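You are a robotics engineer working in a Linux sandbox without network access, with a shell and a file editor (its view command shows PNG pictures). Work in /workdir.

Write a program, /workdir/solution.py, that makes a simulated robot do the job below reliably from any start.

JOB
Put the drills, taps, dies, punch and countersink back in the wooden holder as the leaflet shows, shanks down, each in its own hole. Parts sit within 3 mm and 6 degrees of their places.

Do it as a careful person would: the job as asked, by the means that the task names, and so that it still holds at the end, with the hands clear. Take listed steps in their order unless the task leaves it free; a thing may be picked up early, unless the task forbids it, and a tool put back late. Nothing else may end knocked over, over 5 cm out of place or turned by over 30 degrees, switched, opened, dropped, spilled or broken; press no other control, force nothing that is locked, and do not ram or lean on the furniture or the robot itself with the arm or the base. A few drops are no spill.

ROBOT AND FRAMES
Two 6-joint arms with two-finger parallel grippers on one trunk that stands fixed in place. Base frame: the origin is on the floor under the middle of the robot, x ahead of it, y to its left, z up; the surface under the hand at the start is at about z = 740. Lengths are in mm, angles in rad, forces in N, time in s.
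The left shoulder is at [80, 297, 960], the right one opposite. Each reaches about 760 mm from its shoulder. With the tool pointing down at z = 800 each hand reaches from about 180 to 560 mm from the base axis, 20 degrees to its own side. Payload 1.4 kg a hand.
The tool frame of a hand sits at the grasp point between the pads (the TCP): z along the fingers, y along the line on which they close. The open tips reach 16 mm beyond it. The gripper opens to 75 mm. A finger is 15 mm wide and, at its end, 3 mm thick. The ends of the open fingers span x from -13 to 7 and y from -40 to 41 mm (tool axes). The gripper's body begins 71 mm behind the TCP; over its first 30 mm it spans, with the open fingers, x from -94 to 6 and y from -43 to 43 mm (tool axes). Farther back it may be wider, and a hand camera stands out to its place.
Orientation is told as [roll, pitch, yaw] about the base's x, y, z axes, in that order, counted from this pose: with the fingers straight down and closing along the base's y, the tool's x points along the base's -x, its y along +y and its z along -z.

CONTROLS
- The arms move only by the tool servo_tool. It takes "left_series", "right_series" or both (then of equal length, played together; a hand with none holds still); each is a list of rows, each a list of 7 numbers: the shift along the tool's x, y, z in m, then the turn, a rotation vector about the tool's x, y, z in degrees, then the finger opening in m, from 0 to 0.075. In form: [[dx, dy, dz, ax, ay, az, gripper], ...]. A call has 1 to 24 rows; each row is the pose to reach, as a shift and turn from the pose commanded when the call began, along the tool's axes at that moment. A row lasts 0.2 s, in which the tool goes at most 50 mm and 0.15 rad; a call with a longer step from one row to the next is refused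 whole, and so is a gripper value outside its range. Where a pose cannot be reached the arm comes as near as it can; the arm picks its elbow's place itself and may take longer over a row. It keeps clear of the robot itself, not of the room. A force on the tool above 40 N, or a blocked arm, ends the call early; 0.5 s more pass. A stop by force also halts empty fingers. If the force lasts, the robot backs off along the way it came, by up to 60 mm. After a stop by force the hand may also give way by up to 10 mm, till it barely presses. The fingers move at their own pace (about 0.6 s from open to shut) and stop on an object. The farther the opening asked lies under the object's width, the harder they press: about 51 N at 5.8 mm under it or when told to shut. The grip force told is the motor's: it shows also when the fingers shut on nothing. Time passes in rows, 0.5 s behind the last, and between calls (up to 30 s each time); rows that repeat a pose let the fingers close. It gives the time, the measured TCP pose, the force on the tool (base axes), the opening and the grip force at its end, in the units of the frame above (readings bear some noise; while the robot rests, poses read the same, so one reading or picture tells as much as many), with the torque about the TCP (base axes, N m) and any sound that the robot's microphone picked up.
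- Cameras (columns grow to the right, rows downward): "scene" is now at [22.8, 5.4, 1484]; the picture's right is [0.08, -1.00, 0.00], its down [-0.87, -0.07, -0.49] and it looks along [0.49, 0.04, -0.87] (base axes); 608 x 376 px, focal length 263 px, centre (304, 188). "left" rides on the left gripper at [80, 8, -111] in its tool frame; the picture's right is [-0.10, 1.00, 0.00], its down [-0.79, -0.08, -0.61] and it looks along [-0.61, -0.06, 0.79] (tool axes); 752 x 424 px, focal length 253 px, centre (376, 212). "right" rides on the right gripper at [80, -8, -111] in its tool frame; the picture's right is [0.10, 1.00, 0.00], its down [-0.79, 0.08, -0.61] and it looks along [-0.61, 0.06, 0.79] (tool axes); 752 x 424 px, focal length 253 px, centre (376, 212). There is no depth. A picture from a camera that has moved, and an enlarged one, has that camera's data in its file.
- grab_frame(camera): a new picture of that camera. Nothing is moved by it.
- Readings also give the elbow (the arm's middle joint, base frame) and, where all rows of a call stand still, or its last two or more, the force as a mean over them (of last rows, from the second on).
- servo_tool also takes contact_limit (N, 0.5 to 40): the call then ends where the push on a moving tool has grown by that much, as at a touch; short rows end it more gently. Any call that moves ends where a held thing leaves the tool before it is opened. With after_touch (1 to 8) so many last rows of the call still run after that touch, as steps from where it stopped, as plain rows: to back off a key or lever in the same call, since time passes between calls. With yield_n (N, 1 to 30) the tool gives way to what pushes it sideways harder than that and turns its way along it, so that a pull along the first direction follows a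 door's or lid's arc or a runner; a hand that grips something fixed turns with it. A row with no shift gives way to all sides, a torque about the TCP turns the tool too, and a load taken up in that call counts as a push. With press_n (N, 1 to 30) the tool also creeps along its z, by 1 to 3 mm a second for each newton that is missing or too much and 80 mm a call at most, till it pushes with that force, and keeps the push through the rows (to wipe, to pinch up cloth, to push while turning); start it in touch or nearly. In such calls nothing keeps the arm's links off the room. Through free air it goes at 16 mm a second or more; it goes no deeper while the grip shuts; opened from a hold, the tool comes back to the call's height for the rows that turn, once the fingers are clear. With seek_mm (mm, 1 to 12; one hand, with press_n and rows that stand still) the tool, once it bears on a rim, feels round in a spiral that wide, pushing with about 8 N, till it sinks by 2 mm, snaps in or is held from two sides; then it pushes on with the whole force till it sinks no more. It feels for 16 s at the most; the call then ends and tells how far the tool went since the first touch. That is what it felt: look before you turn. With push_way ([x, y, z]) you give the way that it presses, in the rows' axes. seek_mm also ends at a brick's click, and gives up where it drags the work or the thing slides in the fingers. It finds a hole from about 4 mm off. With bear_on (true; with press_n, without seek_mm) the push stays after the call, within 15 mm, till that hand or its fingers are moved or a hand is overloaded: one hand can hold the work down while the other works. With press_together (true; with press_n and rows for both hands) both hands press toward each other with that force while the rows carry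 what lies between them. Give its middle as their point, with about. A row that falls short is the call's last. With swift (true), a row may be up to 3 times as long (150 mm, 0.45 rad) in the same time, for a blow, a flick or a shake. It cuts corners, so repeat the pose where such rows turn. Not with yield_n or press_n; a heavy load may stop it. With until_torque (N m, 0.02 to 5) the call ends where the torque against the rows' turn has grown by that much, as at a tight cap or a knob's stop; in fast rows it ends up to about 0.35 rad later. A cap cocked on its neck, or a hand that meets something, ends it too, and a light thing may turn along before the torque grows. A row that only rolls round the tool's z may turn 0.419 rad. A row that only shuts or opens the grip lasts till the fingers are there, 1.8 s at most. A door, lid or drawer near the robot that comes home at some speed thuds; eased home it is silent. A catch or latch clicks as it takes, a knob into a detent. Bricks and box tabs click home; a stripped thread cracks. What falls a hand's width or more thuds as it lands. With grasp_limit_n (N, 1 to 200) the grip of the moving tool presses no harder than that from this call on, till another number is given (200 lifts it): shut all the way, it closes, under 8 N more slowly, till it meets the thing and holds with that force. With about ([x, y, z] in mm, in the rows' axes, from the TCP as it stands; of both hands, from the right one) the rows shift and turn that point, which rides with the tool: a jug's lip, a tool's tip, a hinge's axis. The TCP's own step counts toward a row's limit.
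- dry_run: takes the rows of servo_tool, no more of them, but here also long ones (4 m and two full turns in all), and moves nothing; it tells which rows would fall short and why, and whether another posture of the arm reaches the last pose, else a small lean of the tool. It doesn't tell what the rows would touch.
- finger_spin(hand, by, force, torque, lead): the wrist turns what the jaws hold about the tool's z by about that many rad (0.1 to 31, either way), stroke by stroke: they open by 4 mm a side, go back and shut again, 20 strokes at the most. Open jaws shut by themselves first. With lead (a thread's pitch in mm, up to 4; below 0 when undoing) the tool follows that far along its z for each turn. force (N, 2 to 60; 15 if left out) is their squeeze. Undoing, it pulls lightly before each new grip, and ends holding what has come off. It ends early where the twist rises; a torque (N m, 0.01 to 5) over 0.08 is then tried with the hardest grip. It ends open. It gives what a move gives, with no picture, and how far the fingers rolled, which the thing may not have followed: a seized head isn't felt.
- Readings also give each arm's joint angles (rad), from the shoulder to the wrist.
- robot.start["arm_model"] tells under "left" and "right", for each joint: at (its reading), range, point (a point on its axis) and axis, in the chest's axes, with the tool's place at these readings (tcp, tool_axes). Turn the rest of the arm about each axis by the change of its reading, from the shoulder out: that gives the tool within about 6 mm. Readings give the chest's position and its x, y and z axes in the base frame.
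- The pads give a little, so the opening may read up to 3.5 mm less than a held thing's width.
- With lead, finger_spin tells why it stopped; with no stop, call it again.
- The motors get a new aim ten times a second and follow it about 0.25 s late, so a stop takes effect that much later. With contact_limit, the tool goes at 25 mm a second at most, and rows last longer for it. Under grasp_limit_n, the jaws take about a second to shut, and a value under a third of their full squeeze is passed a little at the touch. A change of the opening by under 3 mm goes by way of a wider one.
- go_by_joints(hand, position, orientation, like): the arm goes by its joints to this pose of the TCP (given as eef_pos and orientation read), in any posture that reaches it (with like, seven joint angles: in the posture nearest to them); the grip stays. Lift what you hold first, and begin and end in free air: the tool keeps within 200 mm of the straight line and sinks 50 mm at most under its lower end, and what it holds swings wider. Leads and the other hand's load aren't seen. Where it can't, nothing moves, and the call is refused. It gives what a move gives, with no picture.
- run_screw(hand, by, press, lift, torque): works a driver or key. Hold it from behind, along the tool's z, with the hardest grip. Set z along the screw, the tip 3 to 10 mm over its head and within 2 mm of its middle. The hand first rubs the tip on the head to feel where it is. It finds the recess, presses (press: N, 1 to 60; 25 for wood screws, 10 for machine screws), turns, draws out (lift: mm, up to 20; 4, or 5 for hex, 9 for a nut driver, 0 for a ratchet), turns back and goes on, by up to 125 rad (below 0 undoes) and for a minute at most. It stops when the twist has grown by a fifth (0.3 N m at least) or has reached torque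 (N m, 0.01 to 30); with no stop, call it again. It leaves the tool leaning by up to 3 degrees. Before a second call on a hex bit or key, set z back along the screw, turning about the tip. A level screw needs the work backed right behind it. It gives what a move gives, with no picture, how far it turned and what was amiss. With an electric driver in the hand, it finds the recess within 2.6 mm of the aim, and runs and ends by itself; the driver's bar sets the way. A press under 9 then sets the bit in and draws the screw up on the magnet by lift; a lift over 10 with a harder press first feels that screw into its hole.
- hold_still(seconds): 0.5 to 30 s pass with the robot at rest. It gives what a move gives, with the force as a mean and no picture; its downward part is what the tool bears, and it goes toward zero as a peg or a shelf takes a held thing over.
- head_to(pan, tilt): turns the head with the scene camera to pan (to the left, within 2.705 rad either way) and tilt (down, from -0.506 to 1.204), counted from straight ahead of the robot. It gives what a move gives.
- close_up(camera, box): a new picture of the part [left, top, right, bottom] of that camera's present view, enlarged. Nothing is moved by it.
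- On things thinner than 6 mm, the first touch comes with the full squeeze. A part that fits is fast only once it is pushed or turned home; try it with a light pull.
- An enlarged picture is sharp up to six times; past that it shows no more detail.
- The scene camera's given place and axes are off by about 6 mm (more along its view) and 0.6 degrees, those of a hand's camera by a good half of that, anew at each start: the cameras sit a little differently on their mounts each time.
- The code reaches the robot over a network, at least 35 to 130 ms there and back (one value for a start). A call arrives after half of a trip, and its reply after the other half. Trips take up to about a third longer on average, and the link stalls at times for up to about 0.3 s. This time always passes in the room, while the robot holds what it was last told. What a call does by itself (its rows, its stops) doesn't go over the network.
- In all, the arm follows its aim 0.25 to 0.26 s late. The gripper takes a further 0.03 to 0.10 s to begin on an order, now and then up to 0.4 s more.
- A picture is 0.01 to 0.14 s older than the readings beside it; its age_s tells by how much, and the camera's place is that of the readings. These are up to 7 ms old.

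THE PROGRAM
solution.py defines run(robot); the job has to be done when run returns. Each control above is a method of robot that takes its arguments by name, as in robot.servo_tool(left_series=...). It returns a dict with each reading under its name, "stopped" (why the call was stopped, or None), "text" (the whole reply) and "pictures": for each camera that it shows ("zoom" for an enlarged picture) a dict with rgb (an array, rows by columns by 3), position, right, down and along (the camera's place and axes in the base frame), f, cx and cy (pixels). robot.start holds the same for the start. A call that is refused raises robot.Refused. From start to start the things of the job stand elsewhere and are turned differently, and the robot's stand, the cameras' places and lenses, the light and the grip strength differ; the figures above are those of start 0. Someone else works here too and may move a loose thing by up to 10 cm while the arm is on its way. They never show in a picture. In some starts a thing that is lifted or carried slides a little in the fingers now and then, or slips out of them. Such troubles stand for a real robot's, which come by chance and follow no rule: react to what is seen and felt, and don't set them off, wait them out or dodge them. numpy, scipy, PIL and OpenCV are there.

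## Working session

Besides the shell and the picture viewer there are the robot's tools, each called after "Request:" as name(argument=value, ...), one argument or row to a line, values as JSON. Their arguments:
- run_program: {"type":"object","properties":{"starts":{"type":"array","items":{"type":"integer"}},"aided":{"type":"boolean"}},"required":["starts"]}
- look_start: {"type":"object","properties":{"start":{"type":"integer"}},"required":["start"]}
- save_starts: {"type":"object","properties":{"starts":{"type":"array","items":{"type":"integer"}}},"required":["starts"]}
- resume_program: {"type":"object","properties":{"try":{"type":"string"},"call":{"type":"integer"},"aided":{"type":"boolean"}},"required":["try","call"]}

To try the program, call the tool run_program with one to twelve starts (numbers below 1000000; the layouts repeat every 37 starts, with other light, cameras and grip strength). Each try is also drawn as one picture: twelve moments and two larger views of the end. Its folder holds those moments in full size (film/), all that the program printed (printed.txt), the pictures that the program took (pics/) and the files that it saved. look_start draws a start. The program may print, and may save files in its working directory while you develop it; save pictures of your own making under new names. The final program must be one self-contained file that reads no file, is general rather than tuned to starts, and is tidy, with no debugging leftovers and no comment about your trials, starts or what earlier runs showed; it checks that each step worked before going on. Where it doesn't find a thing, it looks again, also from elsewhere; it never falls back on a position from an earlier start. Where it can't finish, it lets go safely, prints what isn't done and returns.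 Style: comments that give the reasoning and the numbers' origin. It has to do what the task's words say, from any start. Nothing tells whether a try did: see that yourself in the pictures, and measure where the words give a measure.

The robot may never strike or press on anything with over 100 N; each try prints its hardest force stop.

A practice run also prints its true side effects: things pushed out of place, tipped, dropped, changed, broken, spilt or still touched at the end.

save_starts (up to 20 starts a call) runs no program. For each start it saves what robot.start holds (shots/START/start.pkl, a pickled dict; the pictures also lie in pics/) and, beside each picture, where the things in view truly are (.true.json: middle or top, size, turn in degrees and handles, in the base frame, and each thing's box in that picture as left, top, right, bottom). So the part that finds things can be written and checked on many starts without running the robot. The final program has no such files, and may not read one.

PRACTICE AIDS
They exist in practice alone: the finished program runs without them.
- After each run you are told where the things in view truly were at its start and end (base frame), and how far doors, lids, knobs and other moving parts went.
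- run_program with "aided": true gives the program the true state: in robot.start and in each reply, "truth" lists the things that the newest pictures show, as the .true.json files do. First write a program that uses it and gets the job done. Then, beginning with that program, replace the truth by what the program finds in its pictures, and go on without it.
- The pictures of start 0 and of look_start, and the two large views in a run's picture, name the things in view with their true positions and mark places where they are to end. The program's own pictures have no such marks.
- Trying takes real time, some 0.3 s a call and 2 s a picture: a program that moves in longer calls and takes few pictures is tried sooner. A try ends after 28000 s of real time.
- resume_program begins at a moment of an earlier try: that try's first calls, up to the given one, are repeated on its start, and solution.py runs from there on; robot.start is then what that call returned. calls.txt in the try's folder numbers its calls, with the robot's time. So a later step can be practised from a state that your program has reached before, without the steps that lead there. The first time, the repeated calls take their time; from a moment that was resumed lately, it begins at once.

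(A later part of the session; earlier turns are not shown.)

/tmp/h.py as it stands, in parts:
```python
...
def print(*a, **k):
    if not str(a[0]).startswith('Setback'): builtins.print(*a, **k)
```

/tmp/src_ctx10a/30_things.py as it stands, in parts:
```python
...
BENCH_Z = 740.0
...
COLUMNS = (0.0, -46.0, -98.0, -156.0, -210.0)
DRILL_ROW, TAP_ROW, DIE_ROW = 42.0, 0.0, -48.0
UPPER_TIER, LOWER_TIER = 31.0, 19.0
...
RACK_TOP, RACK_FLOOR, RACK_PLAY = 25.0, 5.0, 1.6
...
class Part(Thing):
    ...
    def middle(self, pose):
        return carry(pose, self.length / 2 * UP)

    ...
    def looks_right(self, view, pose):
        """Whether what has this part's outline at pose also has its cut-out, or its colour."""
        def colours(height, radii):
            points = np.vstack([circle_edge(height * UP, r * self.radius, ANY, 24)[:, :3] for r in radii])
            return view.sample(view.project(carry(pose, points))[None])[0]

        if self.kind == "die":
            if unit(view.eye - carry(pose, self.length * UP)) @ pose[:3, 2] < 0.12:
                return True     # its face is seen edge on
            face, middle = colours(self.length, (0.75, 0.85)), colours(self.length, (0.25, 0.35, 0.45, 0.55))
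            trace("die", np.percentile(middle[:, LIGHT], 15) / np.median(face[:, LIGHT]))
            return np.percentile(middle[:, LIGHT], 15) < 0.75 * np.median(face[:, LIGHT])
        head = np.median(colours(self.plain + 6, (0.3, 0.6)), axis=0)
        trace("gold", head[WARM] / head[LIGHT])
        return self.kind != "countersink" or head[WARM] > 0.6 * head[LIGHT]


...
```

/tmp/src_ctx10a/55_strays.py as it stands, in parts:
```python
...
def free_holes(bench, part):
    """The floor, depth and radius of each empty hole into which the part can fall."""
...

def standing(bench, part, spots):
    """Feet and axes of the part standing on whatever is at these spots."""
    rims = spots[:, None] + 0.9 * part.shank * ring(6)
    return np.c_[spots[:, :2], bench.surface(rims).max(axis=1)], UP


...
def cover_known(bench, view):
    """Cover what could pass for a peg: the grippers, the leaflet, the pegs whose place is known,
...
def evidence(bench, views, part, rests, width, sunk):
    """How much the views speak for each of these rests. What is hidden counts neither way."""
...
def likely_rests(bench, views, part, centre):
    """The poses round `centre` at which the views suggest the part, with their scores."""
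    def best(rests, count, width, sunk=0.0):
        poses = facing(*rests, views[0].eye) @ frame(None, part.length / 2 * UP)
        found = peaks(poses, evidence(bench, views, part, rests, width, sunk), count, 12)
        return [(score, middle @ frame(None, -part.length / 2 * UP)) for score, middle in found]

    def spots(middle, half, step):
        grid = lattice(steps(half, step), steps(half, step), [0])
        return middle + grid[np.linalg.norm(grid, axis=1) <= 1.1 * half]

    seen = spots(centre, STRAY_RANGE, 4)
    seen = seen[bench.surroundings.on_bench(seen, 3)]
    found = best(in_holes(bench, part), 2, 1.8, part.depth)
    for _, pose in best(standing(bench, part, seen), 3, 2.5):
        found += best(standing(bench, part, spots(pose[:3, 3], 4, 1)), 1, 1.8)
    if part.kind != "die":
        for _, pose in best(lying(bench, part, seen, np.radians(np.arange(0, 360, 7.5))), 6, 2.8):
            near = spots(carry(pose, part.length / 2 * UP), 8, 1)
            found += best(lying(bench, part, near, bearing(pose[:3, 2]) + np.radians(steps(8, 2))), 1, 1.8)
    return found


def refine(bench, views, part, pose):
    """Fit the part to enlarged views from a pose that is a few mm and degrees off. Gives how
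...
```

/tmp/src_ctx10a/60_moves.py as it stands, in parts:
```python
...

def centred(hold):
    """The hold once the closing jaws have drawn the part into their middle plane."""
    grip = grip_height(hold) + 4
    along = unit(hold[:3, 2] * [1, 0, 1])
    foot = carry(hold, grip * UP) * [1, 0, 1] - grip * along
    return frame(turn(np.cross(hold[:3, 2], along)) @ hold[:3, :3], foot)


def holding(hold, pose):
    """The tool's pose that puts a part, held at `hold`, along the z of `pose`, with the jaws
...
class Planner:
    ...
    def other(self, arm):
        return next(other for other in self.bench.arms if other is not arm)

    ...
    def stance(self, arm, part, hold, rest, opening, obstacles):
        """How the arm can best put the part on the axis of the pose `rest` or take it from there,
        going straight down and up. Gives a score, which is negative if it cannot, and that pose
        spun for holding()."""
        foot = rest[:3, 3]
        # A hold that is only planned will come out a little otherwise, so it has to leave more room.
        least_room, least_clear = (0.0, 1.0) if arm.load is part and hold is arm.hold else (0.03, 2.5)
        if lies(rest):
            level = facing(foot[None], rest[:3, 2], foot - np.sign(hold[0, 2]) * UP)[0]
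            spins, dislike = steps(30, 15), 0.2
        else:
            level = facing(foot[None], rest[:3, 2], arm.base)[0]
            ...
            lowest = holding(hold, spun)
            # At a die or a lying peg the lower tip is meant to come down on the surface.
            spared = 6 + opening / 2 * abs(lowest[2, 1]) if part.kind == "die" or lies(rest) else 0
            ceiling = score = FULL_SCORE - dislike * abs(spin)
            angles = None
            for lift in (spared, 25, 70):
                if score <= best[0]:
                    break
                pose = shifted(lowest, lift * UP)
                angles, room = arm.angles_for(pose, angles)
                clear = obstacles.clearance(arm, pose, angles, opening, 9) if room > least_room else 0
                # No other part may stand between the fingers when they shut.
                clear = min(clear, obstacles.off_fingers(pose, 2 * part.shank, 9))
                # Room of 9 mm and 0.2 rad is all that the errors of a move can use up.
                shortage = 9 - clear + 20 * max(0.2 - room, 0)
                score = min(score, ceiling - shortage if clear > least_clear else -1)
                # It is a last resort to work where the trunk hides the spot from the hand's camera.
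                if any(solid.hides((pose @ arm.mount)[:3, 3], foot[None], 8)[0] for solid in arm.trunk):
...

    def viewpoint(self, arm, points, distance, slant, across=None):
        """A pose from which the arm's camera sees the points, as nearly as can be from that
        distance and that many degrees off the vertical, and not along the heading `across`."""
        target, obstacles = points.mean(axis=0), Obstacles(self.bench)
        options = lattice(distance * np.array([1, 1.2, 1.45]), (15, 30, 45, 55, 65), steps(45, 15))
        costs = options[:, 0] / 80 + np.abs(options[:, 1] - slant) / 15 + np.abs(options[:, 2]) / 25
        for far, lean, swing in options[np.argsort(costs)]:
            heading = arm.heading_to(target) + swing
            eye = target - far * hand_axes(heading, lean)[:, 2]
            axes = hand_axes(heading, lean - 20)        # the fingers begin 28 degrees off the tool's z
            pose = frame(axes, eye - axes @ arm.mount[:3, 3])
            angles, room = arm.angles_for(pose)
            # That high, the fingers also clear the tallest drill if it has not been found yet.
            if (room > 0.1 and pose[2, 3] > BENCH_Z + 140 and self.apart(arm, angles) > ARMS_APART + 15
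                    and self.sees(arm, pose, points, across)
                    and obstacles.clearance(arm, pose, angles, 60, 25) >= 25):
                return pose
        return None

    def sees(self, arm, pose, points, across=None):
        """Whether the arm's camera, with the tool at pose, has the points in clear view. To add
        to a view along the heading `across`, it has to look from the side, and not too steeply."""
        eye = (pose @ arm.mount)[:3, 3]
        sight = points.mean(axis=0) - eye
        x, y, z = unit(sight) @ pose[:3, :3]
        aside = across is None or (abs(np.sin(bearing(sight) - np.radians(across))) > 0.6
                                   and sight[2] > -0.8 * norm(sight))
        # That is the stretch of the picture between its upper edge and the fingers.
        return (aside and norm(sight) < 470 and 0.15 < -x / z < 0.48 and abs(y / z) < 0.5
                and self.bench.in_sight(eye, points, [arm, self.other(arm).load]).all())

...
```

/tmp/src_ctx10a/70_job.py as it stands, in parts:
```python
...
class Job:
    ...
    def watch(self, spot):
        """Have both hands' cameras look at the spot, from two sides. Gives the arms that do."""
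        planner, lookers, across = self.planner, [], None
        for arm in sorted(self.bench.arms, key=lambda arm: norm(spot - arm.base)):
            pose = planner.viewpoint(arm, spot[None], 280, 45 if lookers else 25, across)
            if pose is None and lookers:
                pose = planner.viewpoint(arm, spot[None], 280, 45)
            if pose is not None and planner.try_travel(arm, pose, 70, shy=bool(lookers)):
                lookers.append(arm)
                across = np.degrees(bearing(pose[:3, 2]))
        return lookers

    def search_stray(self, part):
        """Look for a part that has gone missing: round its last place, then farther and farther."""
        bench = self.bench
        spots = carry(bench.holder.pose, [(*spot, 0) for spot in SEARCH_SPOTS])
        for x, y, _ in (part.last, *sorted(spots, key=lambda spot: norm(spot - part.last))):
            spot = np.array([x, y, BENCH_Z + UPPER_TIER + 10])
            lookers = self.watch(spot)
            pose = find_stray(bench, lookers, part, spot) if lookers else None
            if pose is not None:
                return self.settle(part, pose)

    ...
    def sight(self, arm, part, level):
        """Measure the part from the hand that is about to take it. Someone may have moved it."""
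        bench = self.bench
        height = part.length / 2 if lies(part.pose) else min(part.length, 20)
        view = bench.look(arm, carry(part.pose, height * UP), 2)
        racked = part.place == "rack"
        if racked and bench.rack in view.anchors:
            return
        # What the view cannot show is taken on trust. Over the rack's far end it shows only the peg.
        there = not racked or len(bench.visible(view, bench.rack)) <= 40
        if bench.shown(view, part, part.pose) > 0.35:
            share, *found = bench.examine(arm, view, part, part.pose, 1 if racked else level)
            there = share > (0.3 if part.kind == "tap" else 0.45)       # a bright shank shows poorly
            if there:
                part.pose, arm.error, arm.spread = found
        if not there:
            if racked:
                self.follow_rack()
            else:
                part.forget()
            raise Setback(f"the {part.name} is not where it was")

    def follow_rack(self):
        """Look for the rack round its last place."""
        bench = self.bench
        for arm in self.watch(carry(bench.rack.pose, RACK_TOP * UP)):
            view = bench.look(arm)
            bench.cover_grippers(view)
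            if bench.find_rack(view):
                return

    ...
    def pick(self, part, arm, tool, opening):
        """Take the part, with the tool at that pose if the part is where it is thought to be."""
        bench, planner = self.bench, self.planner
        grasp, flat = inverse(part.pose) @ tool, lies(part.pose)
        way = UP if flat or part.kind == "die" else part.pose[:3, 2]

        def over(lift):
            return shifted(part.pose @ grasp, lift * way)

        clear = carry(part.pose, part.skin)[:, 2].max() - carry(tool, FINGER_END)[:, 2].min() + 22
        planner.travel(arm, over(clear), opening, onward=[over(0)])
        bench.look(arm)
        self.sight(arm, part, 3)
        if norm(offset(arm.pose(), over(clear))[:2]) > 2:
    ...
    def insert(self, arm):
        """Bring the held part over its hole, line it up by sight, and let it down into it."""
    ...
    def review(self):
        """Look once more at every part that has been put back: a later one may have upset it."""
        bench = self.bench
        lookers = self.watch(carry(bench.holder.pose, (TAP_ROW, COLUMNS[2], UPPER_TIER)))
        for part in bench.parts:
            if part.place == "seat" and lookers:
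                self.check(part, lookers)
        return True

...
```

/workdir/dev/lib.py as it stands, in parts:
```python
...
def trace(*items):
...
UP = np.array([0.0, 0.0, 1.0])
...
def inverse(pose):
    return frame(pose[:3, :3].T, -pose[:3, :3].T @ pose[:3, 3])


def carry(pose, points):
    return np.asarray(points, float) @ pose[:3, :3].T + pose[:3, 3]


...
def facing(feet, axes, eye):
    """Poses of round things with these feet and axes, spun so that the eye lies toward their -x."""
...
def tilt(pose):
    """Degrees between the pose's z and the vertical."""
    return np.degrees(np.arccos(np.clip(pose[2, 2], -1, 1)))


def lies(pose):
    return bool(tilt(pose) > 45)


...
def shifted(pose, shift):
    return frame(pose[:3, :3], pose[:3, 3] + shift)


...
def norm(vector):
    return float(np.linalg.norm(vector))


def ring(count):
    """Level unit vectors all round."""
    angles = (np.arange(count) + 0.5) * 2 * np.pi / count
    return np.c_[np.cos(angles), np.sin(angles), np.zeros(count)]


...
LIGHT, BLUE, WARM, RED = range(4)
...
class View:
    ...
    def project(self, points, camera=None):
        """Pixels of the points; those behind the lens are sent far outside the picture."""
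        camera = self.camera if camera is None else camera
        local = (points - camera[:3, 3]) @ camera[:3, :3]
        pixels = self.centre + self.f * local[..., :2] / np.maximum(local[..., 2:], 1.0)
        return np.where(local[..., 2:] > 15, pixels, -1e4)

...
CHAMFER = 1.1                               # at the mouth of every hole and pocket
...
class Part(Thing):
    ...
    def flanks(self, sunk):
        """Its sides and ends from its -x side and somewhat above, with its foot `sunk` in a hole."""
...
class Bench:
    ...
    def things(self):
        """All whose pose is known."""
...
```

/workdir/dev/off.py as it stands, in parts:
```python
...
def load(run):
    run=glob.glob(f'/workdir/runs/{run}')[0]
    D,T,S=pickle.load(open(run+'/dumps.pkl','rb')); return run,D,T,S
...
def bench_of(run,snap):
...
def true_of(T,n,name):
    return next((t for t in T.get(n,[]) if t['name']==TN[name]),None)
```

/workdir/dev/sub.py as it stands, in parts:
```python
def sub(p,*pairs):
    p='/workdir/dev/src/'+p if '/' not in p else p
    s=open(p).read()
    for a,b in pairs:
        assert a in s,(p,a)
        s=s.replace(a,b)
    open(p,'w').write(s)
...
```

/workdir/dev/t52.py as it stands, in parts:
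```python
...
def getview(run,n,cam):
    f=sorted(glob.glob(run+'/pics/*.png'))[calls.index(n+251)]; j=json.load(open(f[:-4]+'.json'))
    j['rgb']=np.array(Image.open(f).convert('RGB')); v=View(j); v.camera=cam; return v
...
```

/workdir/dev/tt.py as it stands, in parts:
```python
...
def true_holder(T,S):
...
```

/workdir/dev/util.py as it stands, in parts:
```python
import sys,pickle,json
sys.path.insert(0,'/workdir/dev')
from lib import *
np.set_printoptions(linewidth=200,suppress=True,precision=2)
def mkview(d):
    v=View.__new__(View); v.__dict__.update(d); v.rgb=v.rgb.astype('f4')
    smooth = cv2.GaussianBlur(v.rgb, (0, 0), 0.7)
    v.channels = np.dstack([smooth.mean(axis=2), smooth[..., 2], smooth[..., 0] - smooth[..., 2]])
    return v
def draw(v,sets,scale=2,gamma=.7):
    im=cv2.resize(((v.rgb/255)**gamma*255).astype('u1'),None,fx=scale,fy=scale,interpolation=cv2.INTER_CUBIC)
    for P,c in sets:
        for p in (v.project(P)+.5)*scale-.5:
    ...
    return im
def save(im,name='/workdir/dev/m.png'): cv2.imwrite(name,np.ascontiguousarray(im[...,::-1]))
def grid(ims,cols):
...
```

View /workdir/dev/m.png

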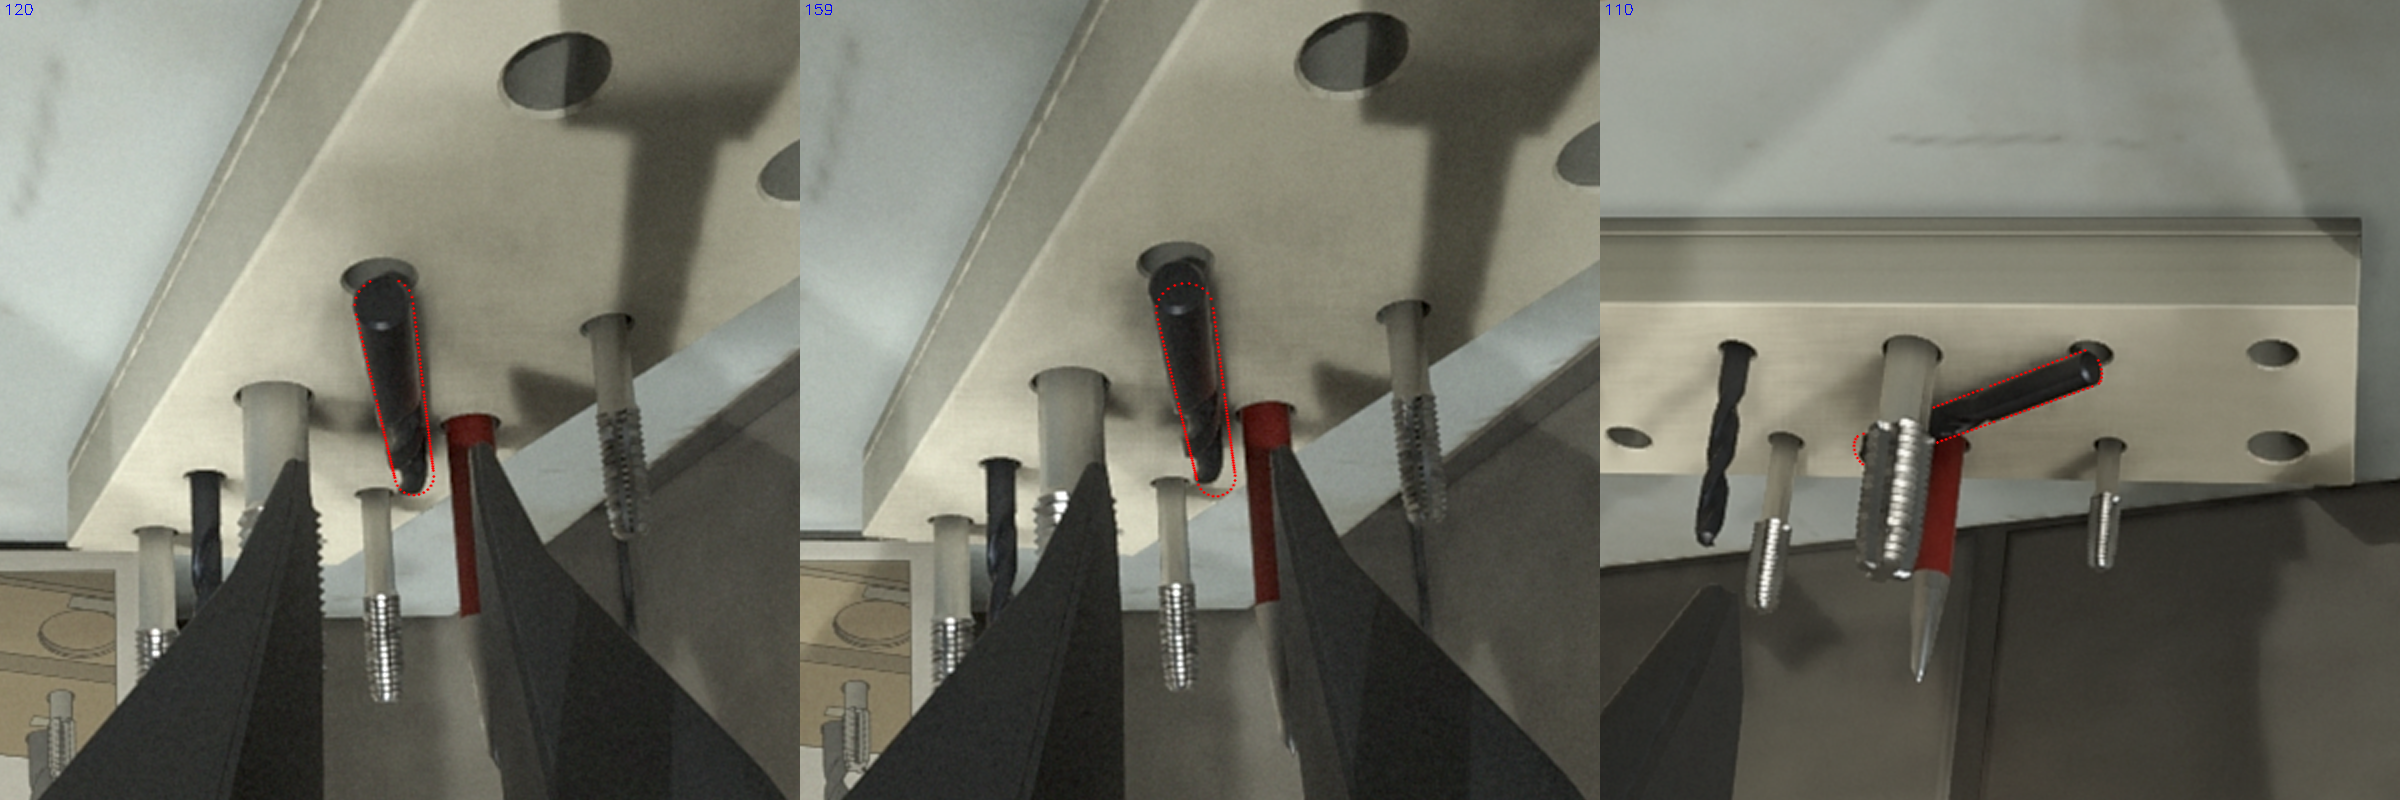

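```bash
cd /workdir/dev; export OMP_NUM_THREADS=1; python3 tt.py 040_start2000 402 520 counters 'orient|refine|die [0-9]' | head -40; python3 ov.py 040_start2000 1.5 3 $(grep -E '^#(4[0-9][0-9]) examine counters' ../runs/040_start2000/trace.txt | head -3 | sed -E 's/^#([0-9]+).*/\1:counter:100/') && echo ok
```

```text
#402 LOST countersink [0.73 -211.91 36.98] 0
   true@407 [-100.2 -308.5    8. ] tilt 82 yaw -25
#412 settle countersink [-18.71 -162.09 -7.48] 79
#412 grip countersink [left 29 35]
#417 examine countersink [-126.4 -313.22 5.02] [0.03 -0.01 0.07] [0.35 0.79]
#417 gold 0.56
#417 SETBACK the countersink is not where it was
#436 settle countersink [-19.69 -160.49 -3.15] 81.96
#436 grip countersink [left 38 35]
#440 examine countersink [-126.6 -308.2 5.01] [-0.02 -0 0.03] [1 0.76]
#440 gold 0.16
#440 SETBACK the countersink is not where it was
#455 settle countersink [-20.27 -160.55 -2.48] 82.3
#455 grip countersink [left 38 35]
#459 examine countersink [-126.6 -308.04 4.91] [0 0.01 -0.06] [0.9 0.76]
#459 gold 0.46
#459 SETBACK the countersink is not where it was
#484 settle countersink [-18.71 -160.14 -4.79] 81.92
#484 grip countersink [left 38 35]
#489 examine countersink [-126.41 -308.23 4.73] [0 0.04 -0.21] [1 0.74]
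#489 gold 0.53
#489 SETBACK the countersink is not where it was
#504 settle countersink [-20.12 -160.47 -3.12] 81.75
#504 grip countersink [left 38 35]
#508 examine countersink [-126.42 -307.97 5.04] [-0.01 -0.01 0.04] [0.95 0.79]
#508 gold 0.29
#508 SETBACK the countersink is not where it was
ok
```

View /workdir/dev/m.png

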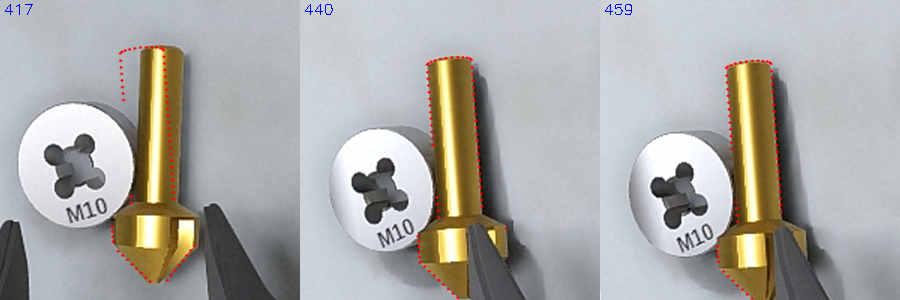

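```bash
cd /workdir/dev; export OMP_NUM_THREADS=1; cat sub.py; cat > /tmp/e6.py <<'EOF'
import sys; sys.path.insert(0,'/workdir/dev')
from sub import *
sub('src/30_things.py',
('''        head = np.median(colours(self.plain + 6, (0.3, 0.6)), axis=0)
        trace("gold", head[WARM] / head[LIGHT])
        return self.kind != "countersink" or head[WARM] > 0.6 * head[LIGHT]
''','''        if self.kind == "countersink" and not lies(pose):       # from above, its outline is a die's
            head = np.median(colours(self.plain + 6, (0.3, 0.6)), axis=0)
            trace("gold", head[WARM] / head[LIGHT])
            return head[WARM] > 0.6 * head[LIGHT]
        return True
'''))
sub('src/60_moves.py',
('''    def viewpoint(self, arm, points, distance, slant, across=None):
        """A pose from which the arm's camera sees the points, as nearly as can be from that
        distance and that many degrees off the vertical, and not along the heading `across`."""''',
'''    def viewpoint(self, arm, points, distance, slant, across=None, but=()):
        """A pose from which the arm's camera sees the points, as nearly as can be from that
        distance and that many degrees off the vertical. The rest is as for sees()."""'''),
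('self.sees(arm, pose, points, across)\n','self.sees(arm, pose, points, across, but)\n'),
('''    def sees(self, arm, pose, points, across=None):
        """Whether the arm's camera, with the tool at pose, has the points in clear view. To add
        to a view along the heading `across`, it has to look from the side, and not too steeply."""''',
'''    def sees(self, arm, pose, points, across=None, but=()):
        """Whether the arm's camera, with the tool at pose, has the points in clear view, but for
        some things. To add to a view along the heading `across`, it has to look from the side,
        and not too steeply."""'''),
('[arm, self.other(arm).load]).all())','[arm, self.other(arm).load, *but]).all())'),
('''        going straight down and up. Gives a score, which is negative if it cannot, and that pose
        spun for holding()."""''','''        going in and out by way_out(). Gives a score, which is negative if it cannot, and that pose
        spun for holding()."""'''),
('pose = shifted(lowest, lift * UP)\n','pose = shifted(lowest, lift * way_out(part, rest))\n'),
('''def centred(hold):''','''def way_out(part, pose):
    """The direction in which the part is lifted from that pose: a peg may lean in a hole."""
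    return UP if lies(pose) or part.kind == "die" else pose[:3, 2]


def centred(hold):'''))
sub('src/70_job.py',
('''        """Have both hands' cameras look at the spot, from two sides. Gives the arms that do."""
        planner, lookers, across = self.planner, [], None
        for arm in sorted(self.bench.arms, key=lambda arm: norm(spot - arm.base)):
            pose = planner.viewpoint(arm, spot[None], 280, 45 if lookers else 25, across)
            if pose is None and lookers:
                pose = planner.viewpoint(arm, spot[None], 280, 45)
''','''        """Have both hands' cameras look from two sides at what is round that spot of the bench.
        Gives the arms that do."""
        planner, lookers, across = self.planner, [], None
        point = np.array([[*spot[:2], BENCH_Z + UPPER_TIER + 10]])      # clear of the holder's top
        for arm in sorted(self.bench.arms, key=lambda arm: norm(point - arm.base)):
            pose = planner.viewpoint(arm, point, 280, 45 if lookers else 25, across, self.bench.parts)
            if pose is None and lookers:
                pose = planner.viewpoint(arm, point, 280, 45, None, self.bench.parts)
'''),
('''        for x, y, _ in (part.last, *sorted(spots, key=lambda spot: norm(spot - part.last))):
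            spot = np.array([x, y, BENCH_Z + UPPER_TIER + 10])
''','''        for spot in (part.last, *sorted(spots, key=lambda spot: norm(spot - part.last))):
'''),
('''            there = share > (0.3 if part.kind == "tap" else 0.45)       # a bright shank shows poorly
''','''            # A bright shank shows poorly, and so do sides that lie in their own shadow.
            there = share > (0.25 if part.kind == "tap" or lies(part.pose) else 0.45)
'''),
('self.watch(carry(bench.rack.pose, RACK_TOP * UP))','self.watch(bench.rack.pose[:3, 3])'),
('''        grasp, flat = inverse(part.pose) @ tool, lies(part.pose)
        way = UP if flat or part.kind == "die" else part.pose[:3, 2]
''','''        grasp, flat, way = inverse(part.pose) @ tool, lies(part.pose), way_out(part, part.pose)
'''),
('(TAP_ROW, COLUMNS[2], UPPER_TIER)','(TAP_ROW, COLUMNS[2], 0)'))
sub('src/55_strays.py',
('''def standing(bench''','''def wedged(bench, part):
    """Feet and axes of a peg that is caught in the mouth of one of those holes: its side lies on
    the rim, and its foot bears against the wall across from there."""
    rests = []
    for (floor, depth, radius), lean, way in product(free_holes(bench, part), np.radians(range(10, 46, 3)),
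                                                     ring(48)):
        axis, under = np.sin(lean) * way + np.cos(lean) * UP, np.cos(lean) * way - np.sin(lean) * UP
        inside = 2 * (radius - part.shank * np.cos(lean)) / np.sin(lean)
        rests.append((floor + depth * UP + radius * way - part.shank * under - min(inside, depth) * axis, axis))
    return np.transpose(rests, (1, 0, 2))


def standing(bench'''),
('''    if part.kind != "die":
        for _, pose in best(lying''','''    if part.kind != "die":
        found += best(wedged(bench, part), 2, 1.8, 8.0)
        for _, pose in best(lying'''))
EOF
python3 /tmp/e6.py && ./build.sh dev/harness.py
cat > t53.py <<'EOF'
# t53.py run:call ... : replay the coarse stage of the first stray search after that call; refine with logged close views where near
from off import *
from tt import true_holder
import lib, time
for a in sys.argv[1:]:
    r,n=a.split(':'); run,D,T,S=load(r); n=int(n); Ht=true_holder(T,S)
    i=next(i for i,d in enumerate(D) if d[0]=='stray' and d[2][0][0]>=n); R=[]
    for d in D[i+1:]:
        if d[0]!='refine': break
        R.append(d)
    name=D[i][4]; t=next(true_of(T,k,name) for k in sorted(T) if k>=n and true_of(T,k,name)); B,J=bench_of(run,D[i][3]); p=B.names[name]
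    c=carry(B.holder.pose@inverse(Ht),t['centre'])
    def views(d):
        vs=[getview(run,k,cam) for k,cam in d[2]]
        for v in vs: cover_known(B,v)
        return vs
    t0=time.time(); L=sorted(likely_rests(B,views(D[i]),p,D[i][5]),key=lambda e:-e[0]); print(a,name,'true tilt',t['tilt'],'t',round(time.time()-t0,1))
    near=min(R,key=lambda d:norm(p.middle(d[5])-c)); vs=views(near)
    for s,q in L[:6]:
        out=f'   {s:.2f} off {(p.middle(q)-c).round()} tilt {tilt(q):.0f}'
        if norm(p.middle(q)-c)<40:
            s2,q2=refine(B,vs,p,q); out+=f' -> {s2:.2f} off {(p.middle(q2)-c).round(1)} tilt {tilt(q2):.0f}'
        print(out)
EOF
python3 t53.py 040_start2003:461 040_start2019:131 040_start2019:228 040_start2019:875 040_start2025:107
```

```text
def sub(p,*pairs):
    p='/workdir/dev/src/'+p if '/' not in p else p
    s=open(p).read()
    for a,b in pairs:
        assert a in s,(p,a)
        s=s.replace(a,b)
    open(p,'w').write(s)
def between(p,a,b,new):
    p='/workdir/dev/src/'+p
    s=open(p).read(); i=s.index(a); j=s.index(b,i) if b else len(s)
    open(p,'w').write(s[:i]+new+s[j:])
040_start2003:461 M12 tap true tilt 21 t 4.2
   0.43 off [2. 0. 3.] tilt 22 -> 0.81 off [ 1.7 -0.3  1.6] tilt 21
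   0.24 off [-10.  71. -30.] tilt 64
   0.24 off [  7.  74. -47.] tilt 88
   0.22 off [-124. -120.  -32.] tilt 112
   0.21 off [-122. -137.    4.] tilt 0
   0.21 off [ 10.  54. -27.] tilt 60
040_start2019:131 10.2 mm drill true tilt 38 t 4.2
   0.52 off [-49.  25. -51.] tilt 90
   0.52 off [-49.  25. -51.] tilt 90
   0.47 off [-180.   21.  -30.] tilt 64
   0.46 off [-61.  26. -51.] tilt 90
   0.40 off [-158.   62.  -51.] tilt 90
   0.35 off [-150.   68.  -51.] tilt 90
040_start2019:228 6.8 mm drill true tilt 30 t 4.1
   0.62 off [-6.  7. -2.] tilt 43 -> 0.56 off [-2.2  6.4 -4.1] tilt 43
   0.55 off [-74.  70. -28.] tilt 60
   0.51 off [-79.  90. -36.] tilt 71
   0.48 off [-81.  88. -36.] tilt 71
   0.48 off [-83.  12.  -1.] tilt 25
   0.46 off [-91.  57. -24.] tilt 90
040_start2019:875 M10 tap true tilt 22 t 4.1
   0.50 off [-93.  -7. -21.] tilt 88
   0.50 off [-124.  -11.  -21.] tilt 88
   0.48 off [-93.  -1. -21.] tilt 88
   0.46 off [-92.  -6. -21.] tilt 88
   0.33 off [-1. -0.  2.] tilt 19 -> 0.63 off [0.4 0.6 1.2] tilt 20
   0.31 off [ 77.  20. -33.] tilt 68
040_start2025:107 8.5 mm drill true tilt 31 t 3.8
   0.58 off [-4.  1.  3.] tilt 25 -> 0.48 off [-1.8  0.5  3.2] tilt 26
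   0.49 off [ 25.  -8. -29.] tilt 61 -> 0.22 off [ 28.9  -8.4 -36.9] tilt 61
   0.47 off [-36.  74. -50.] tilt 90
   0.47 off [ 95.  85. -50.] tilt 90
   0.40 off [ 28. -11. -14.] tilt 0 -> 0.22 off [ 26.5  -8.8 -16.9] tilt 4
   0.39 off [-19.   9. -10.] tilt 5 -> 0.20 off [-19.6   8.2 -10.2] tilt 5
```

```bash
cd /workdir/dev; export OMP_NUM_THREADS=1; python3 dv.py 040_start2019:131 040_start2019:228 040_start2019:875 040_start2025:107 && echo ok
```

```text
040_start2019:131 10.2 mm drill {'tilt': 38, 'foot_top_z': [757.0, 835.0]} near None top 0.75
040_start2019:228 6.8 mm drill {'tilt': 30, 'foot_top_z': [758.0, 826.0]} near None top 0.77
040_start2019:875 M10 tap {'tilt': 22, 'foot_top_z': [756.0, 824.0]} near (np.float64(0.21), array([ 14.,  18., -15.]), 2) top 0.51
040_start2025:107 8.5 mm drill {'tilt': 31, 'foot_top_z': [757.0, 831.0]} near (np.float64(0.41), array([ 20.,  -5., -27.]), 64) top 0.7
ok
```

View /workdir/dev/m.png

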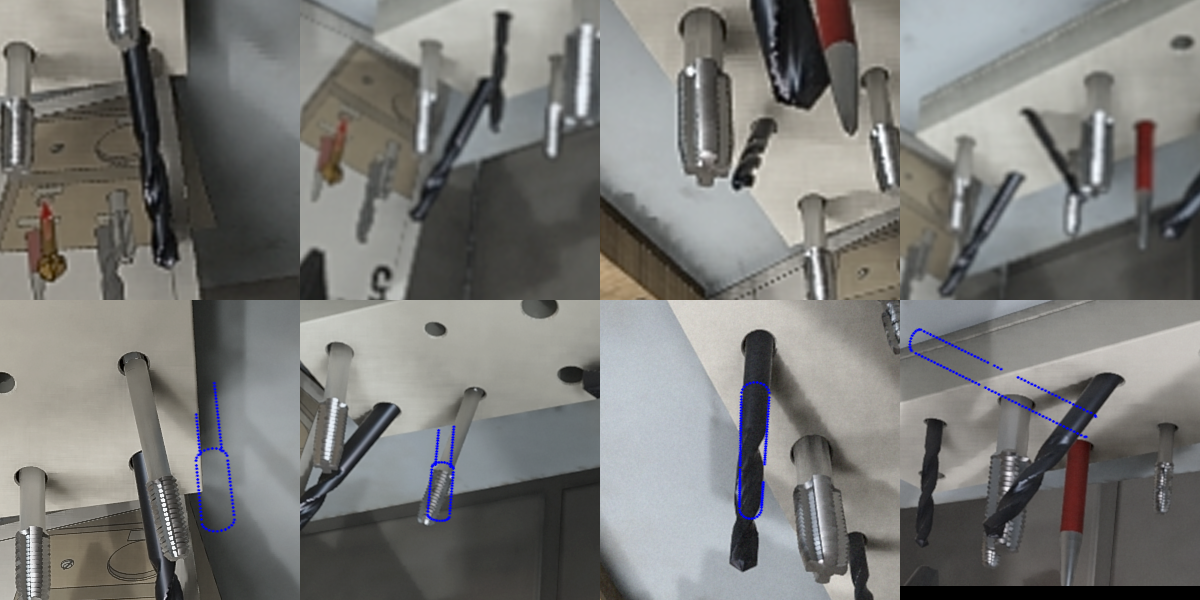

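```bash
cd /workdir/dev; export OMP_NUM_THREADS=1; cat src/20_edges.py | sed -n 1,135p
```

```text
# ---------------------------------------------------------------------------------------
# Pictures, and matching known edges to them
# ---------------------------------------------------------------------------------------

# The channels: brightness, blue (paper on wood), red less blue (wood), red less green (the punch).
LIGHT, BLUE, WARM, RED = range(4)
ANY = (LIGHT, 0)                # an edge that may show as any change of colour
PLAIN_FOCUS = 253.0             # the focal length of a hand camera's whole picture, in pixels


class View:
    """A picture with its lens. `camera` is the camera's pose, as told until it is fitted."""

    def __init__(self, picture):
        self.rgb = picture["rgb"].astype(np.float32)
        self.size = np.array(self.rgb.shape[1::-1])
        self.f = picture["f"]
        self.centre = np.array([picture["cx"], picture["cy"]]) - 0.5    # in array indices
        axes = np.array([picture["right"], picture["down"], picture["along"]]).T
        self.camera = frame(Rotation.from_matrix(axes).as_matrix(), picture["position"])
        red, green, blue = cv2.split(cv2.GaussianBlur(self.rgb, (0, 0), 0.7))       # takes off the grain
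        self.channels = np.dstack([(red + green + blue) / 3, blue, red - blue, red - green])
        self.covered = np.zeros(self.rgb.shape[:2], np.uint8)
        self.anchors = []       # the things by which the camera has been fitted

    @property
    def eye(self):
        return self.camera[:3, 3]

    def project(self, points, camera=None):
        """Pixels of the points; those behind the lens are sent far outside the picture."""
        camera = self.camera if camera is None else camera
        local = (points - camera[:3, 3]) @ camera[:3, :3]
        pixels = self.centre + self.f * local[..., :2] / np.maximum(local[..., 2:], 1.0)
        return np.where(local[..., 2:] > 15, pixels, -1e4)

    def shows(self, pixels, margin=2):
        return np.all((pixels >= margin) & (pixels < self.size - 1 - margin), axis=-1)

    def cover(self, corners):
        """Mark what a convex body hides, so that scan() leaves it out."""
        outline = self.project(corners)
        outline = outline[outline[:, 0] > -1e4].round().astype(np.int32)
        if len(outline) > 2:
            cv2.fillConvexPoly(self.covered, cv2.convexHull(outline), 1)

    def sample(self, pixels):
        if not len(pixels):
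            return np.zeros(pixels.shape[:-1] + (4,))
        return cv2.remap(self.channels, pixels.astype(np.float32), None, cv2.INTER_LINEAR,
                         borderMode=cv2.BORDER_REPLICATE)


class Edges:
    """Points on a thing's edges, each with the edge's direction, the way to its inner side,
    the channel that shows it, whether that rises (1) or falls (-1) toward the inside or may
    do either (0), and a weight."""

    def __init__(self, rows=()):
        self.rows = np.vstack([np.zeros((0, 12)), *rows])
        self.points, self.along, self.inward = np.split(self.rows[:, :9], 3, axis=1)
        self.channel = self.rows[:, 9].astype(int)
        self.rise, self.weight = self.rows[:, 10], self.rows[:, 11]

    def __len__(self):
        return len(self.rows)

    def only(self, keep):
        return Edges([self.rows[keep]])

    def thinned(self, count):
        """About `count` points of equal weight that stand for all."""
        total = np.cumsum(self.weight)
        picks = np.searchsorted(total, (np.arange(count) + 0.5) / count * total[-1])
        return self.only(np.unique(picks))

    def placed(self, pose):
        axes = pose[:3, :3].T
        return Edges([np.c_[carry(pose, self.points), self.along @ axes, self.inward @ axes,
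                            self.rows[:, 9:]]])


def edge_rows(points, along, inward, sense, weight):
    same = np.ones((len(points), 1))
    return np.c_[points, same * along, same * inward, same * [*sense, weight]]


def line_edge(start, end, inward, sense, spacing=2.5, weight=1.0):
    start, end = np.asarray(start, float), np.asarray(end, float)
    count = max(2, int(norm(end - start) / spacing))
    share = (np.arange(count)[:, None] + 1.0) / (count + 1)      # corners are left out
    return edge_rows(start + share * (end - start), unit(end - start), inward, sense, weight)


def circle_edge(centre, radius, sense, count, weight=1.0):
    out = ring(count)
    return edge_rows(centre + radius * out, np.cross(UP, out), -out, sense, weight)


def contrast(edges, inner, outer):
    """How well pairs of colours (edge points by samples by channels) suit the edges: as it
    is, and relative to the brightness, so that light and shade count alike. The 20 levels added
    to that keep the grain of black from counting."""
    change = inner - outer
    named = np.take_along_axis(change, edges.channel[:, None, None], 2)[..., 0]
    rise = edges.rise[:, None]
    change = np.where(rise == 0, np.hypot(change[..., LIGHT], change[..., WARM]), named * rise)
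    return change, change / ((inner + outer)[..., LIGHT] / 2 + 20)


def scan(view, edges, poses, width, toll=0.0):
    """Score many poses of a thing, from about 0 to 1, by the colours `width` mm to both sides
    of its edges. That finds it from up to `width` off, as a start for fit_edges(). Each point
    that shows pays the toll, so that it speaks against a pose unless it fits better than that."""
    covered = cv2.dilate(view.covered, np.ones((5, 5), np.uint8))
    colours = np.where(covered[..., None], np.nan, view.channels)
    colours = np.pad(colours, ((1, 1), (1, 1), (0, 0)), constant_values=np.nan)
    lens = np.array([[view.f, 0, view.centre[0] + 1.5], [0, view.f, view.centre[1] + 1.5], [0, 0, 1]])
    lens = lens @ inverse(view.camera)[:3]
    sides = [np.c_[edges.points + s * width * edges.inward, np.ones(len(edges))] for s in (1, -1)]
    scores = []
    for batch in np.array_split(poses, 1 + len(poses) * len(edges) // 200000):
        matrices = (lens @ batch).transpose(1, 2, 0).astype(np.float32)
        pair = []
        for points in sides:
            across, down, depth = points.astype(np.float32) @ matrices
            depth = np.maximum(depth, 1e-3)
            pair.append(colours[np.clip(down / depth, 0, view.size[1] + 1).astype(int),
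                                np.clip(across / depth, 0, view.size[0] + 1).astype(int)])
        # Grain and stains give contrasts of some 0.03; a true edge's is mostly over 0.2.
        fits = np.clip(contrast(edges, *pair)[1] / 0.2, -1, 1) - 0.15 * (edges.rise == 0)[:, None]
        scores.append(np.sign(edges.weight) @ np.nan_to_num(fits - toll) / max(len(edges), 1))
    return np.concatenate(scores)
```

```bash
cd /workdir/dev; export OMP_NUM_THREADS=1; python3 - <<'EOF'
import sys; sys.path.insert(0,'/workdir/dev')
from sub import *
sub('55_strays.py',('''        inside = 2 * (radius - part.shank * np.cos(lean)) / np.sin(lean)
''','''        inside = 2 * (radius - part.shank * np.cos(lean)) / np.sin(lean) + 3 * CHAMFER     # both are bevelled
'''))
EOF
./build.sh dev/harness.py
cat > t54.py <<'EOF'
from off import *
from tt import true_holder
import lib, time
ims=[]
for a in sys.argv[1:]:
    r,n=a.split(':'); run,D,T,S=load(r); n=int(n); Ht=true_holder(T,S)
    i=next(i for i,d in enumerate(D) if d[0]=='stray' and d[2][0][0]>=n); R=[]
    for d in D[i+1:]:
        if d[0]!='refine': break
        R.append(d)
    name=D[i][4]; t=next(true_of(T,k,name) for k in sorted(T) if k>=n and true_of(T,k,name)); B,J=bench_of(run,D[i][3]); p=B.names[name]
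    c=carry(B.holder.pose@inverse(Ht),t['centre'])
    def views(d):
        vs=[getview(run,k,cam) for k,cam in d[2]]
        for v in vs: cover_known(B,v)
        return vs
    vs=views(D[i]); W=wedged(B,p); mids=W[0]+p.length/2*W[1]; k=np.argsort(np.linalg.norm(mids-c,axis=1))[:4]
    print(a,name,t['tilt'],'nearest',np.linalg.norm(mids[k]-c,axis=1).round(1),np.degrees(np.arccos(W[1][k,2])).round(),[evidence(B,[v],p,W,1.8,8.)[k].round(2) for v in vs])
    sc=evidence(B,vs,p,W,1.8,8.); j=sc.argmax(); print('   best',sc[j].round(2),(mids[j]-c).round(1),np.degrees(np.arccos(W[1][j,2])).round())
    for v in vs:
        q=facing(W[0][k[:1]],W[1][k[:1]],v.eye)[0]; im=draw(v,[(carry(q,p.flanks(8).points),(255,0,0))],3,1.2)
        m=cv2.resize((v.covered if hasattr(v,'covered') else v.free).astype('u1'),im.shape[1::-1],interpolation=0) if hasattr(v,'covered') or hasattr(v,'free') else None
        u=(v.project(c)*3).astype(int); ims.append(np.ascontiguousarray(np.pad(im,((300,300),(300,300),(0,0)))[u[1]+120:u[1]+480,u[0]+120:u[0]+480]))
save(grid(ims,4))
EOF
python3 t54.py 040_start2003:461 040_start2019:131 040_start2019:228 040_start2019:875 040_start2025:107
```

```text
040_start2003:461 M12 tap 21 nearest [1.  1.1 1.1 1.2] [19. 19. 22. 22.] [array([0.18, 0.16, 0.12, 0.22]), array([0.13, 0.12, 0.09, 0.22])]
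   best 0.44 [ 1.   0.6 -0.2] 22.0
040_start2019:131 10.2 mm drill 38 nearest [1.7 2.3 2.7 3.3] [40. 43. 37. 40.] [array([0., 0., 0., 0.]), array([0.08, 0.08, 0.05, 0.08])]
   best 0.13 [-33.  -23.   -0.1] 37.0
040_start2019:228 6.8 mm drill 30 nearest [1.3 1.3 2.2 2.2] [28. 31. 28. 31.] [array([0.39, 0.31, 0.27, 0.4 ]), array([0.18, 0.16, 0.16, 0.16])]
   best 0.62 [-1.5  5.  -2.6] 37.0
040_start2019:875 M10 tap 22 nearest [0.9 1.1 1.6 1.7] [22. 25. 22. 25.] [array([0.11, 0.09, 0.13, 0.1 ]), array([0.12, 0.06, 0.12, 0.13])]
   best 0.32 [-113.3  -33.    -4.2] 28.0
040_start2025:107 8.5 mm drill 31 nearest [1.7 1.9 2.3 2.4] [34. 34. 31. 37.] [array([0.53, 0.3 , 0.49, 0.5 ]), array([0.05, 0.05, 0.05, 0.08])]
   best 0.58 [ 1.3  0.6 -2. ] 37.0
```

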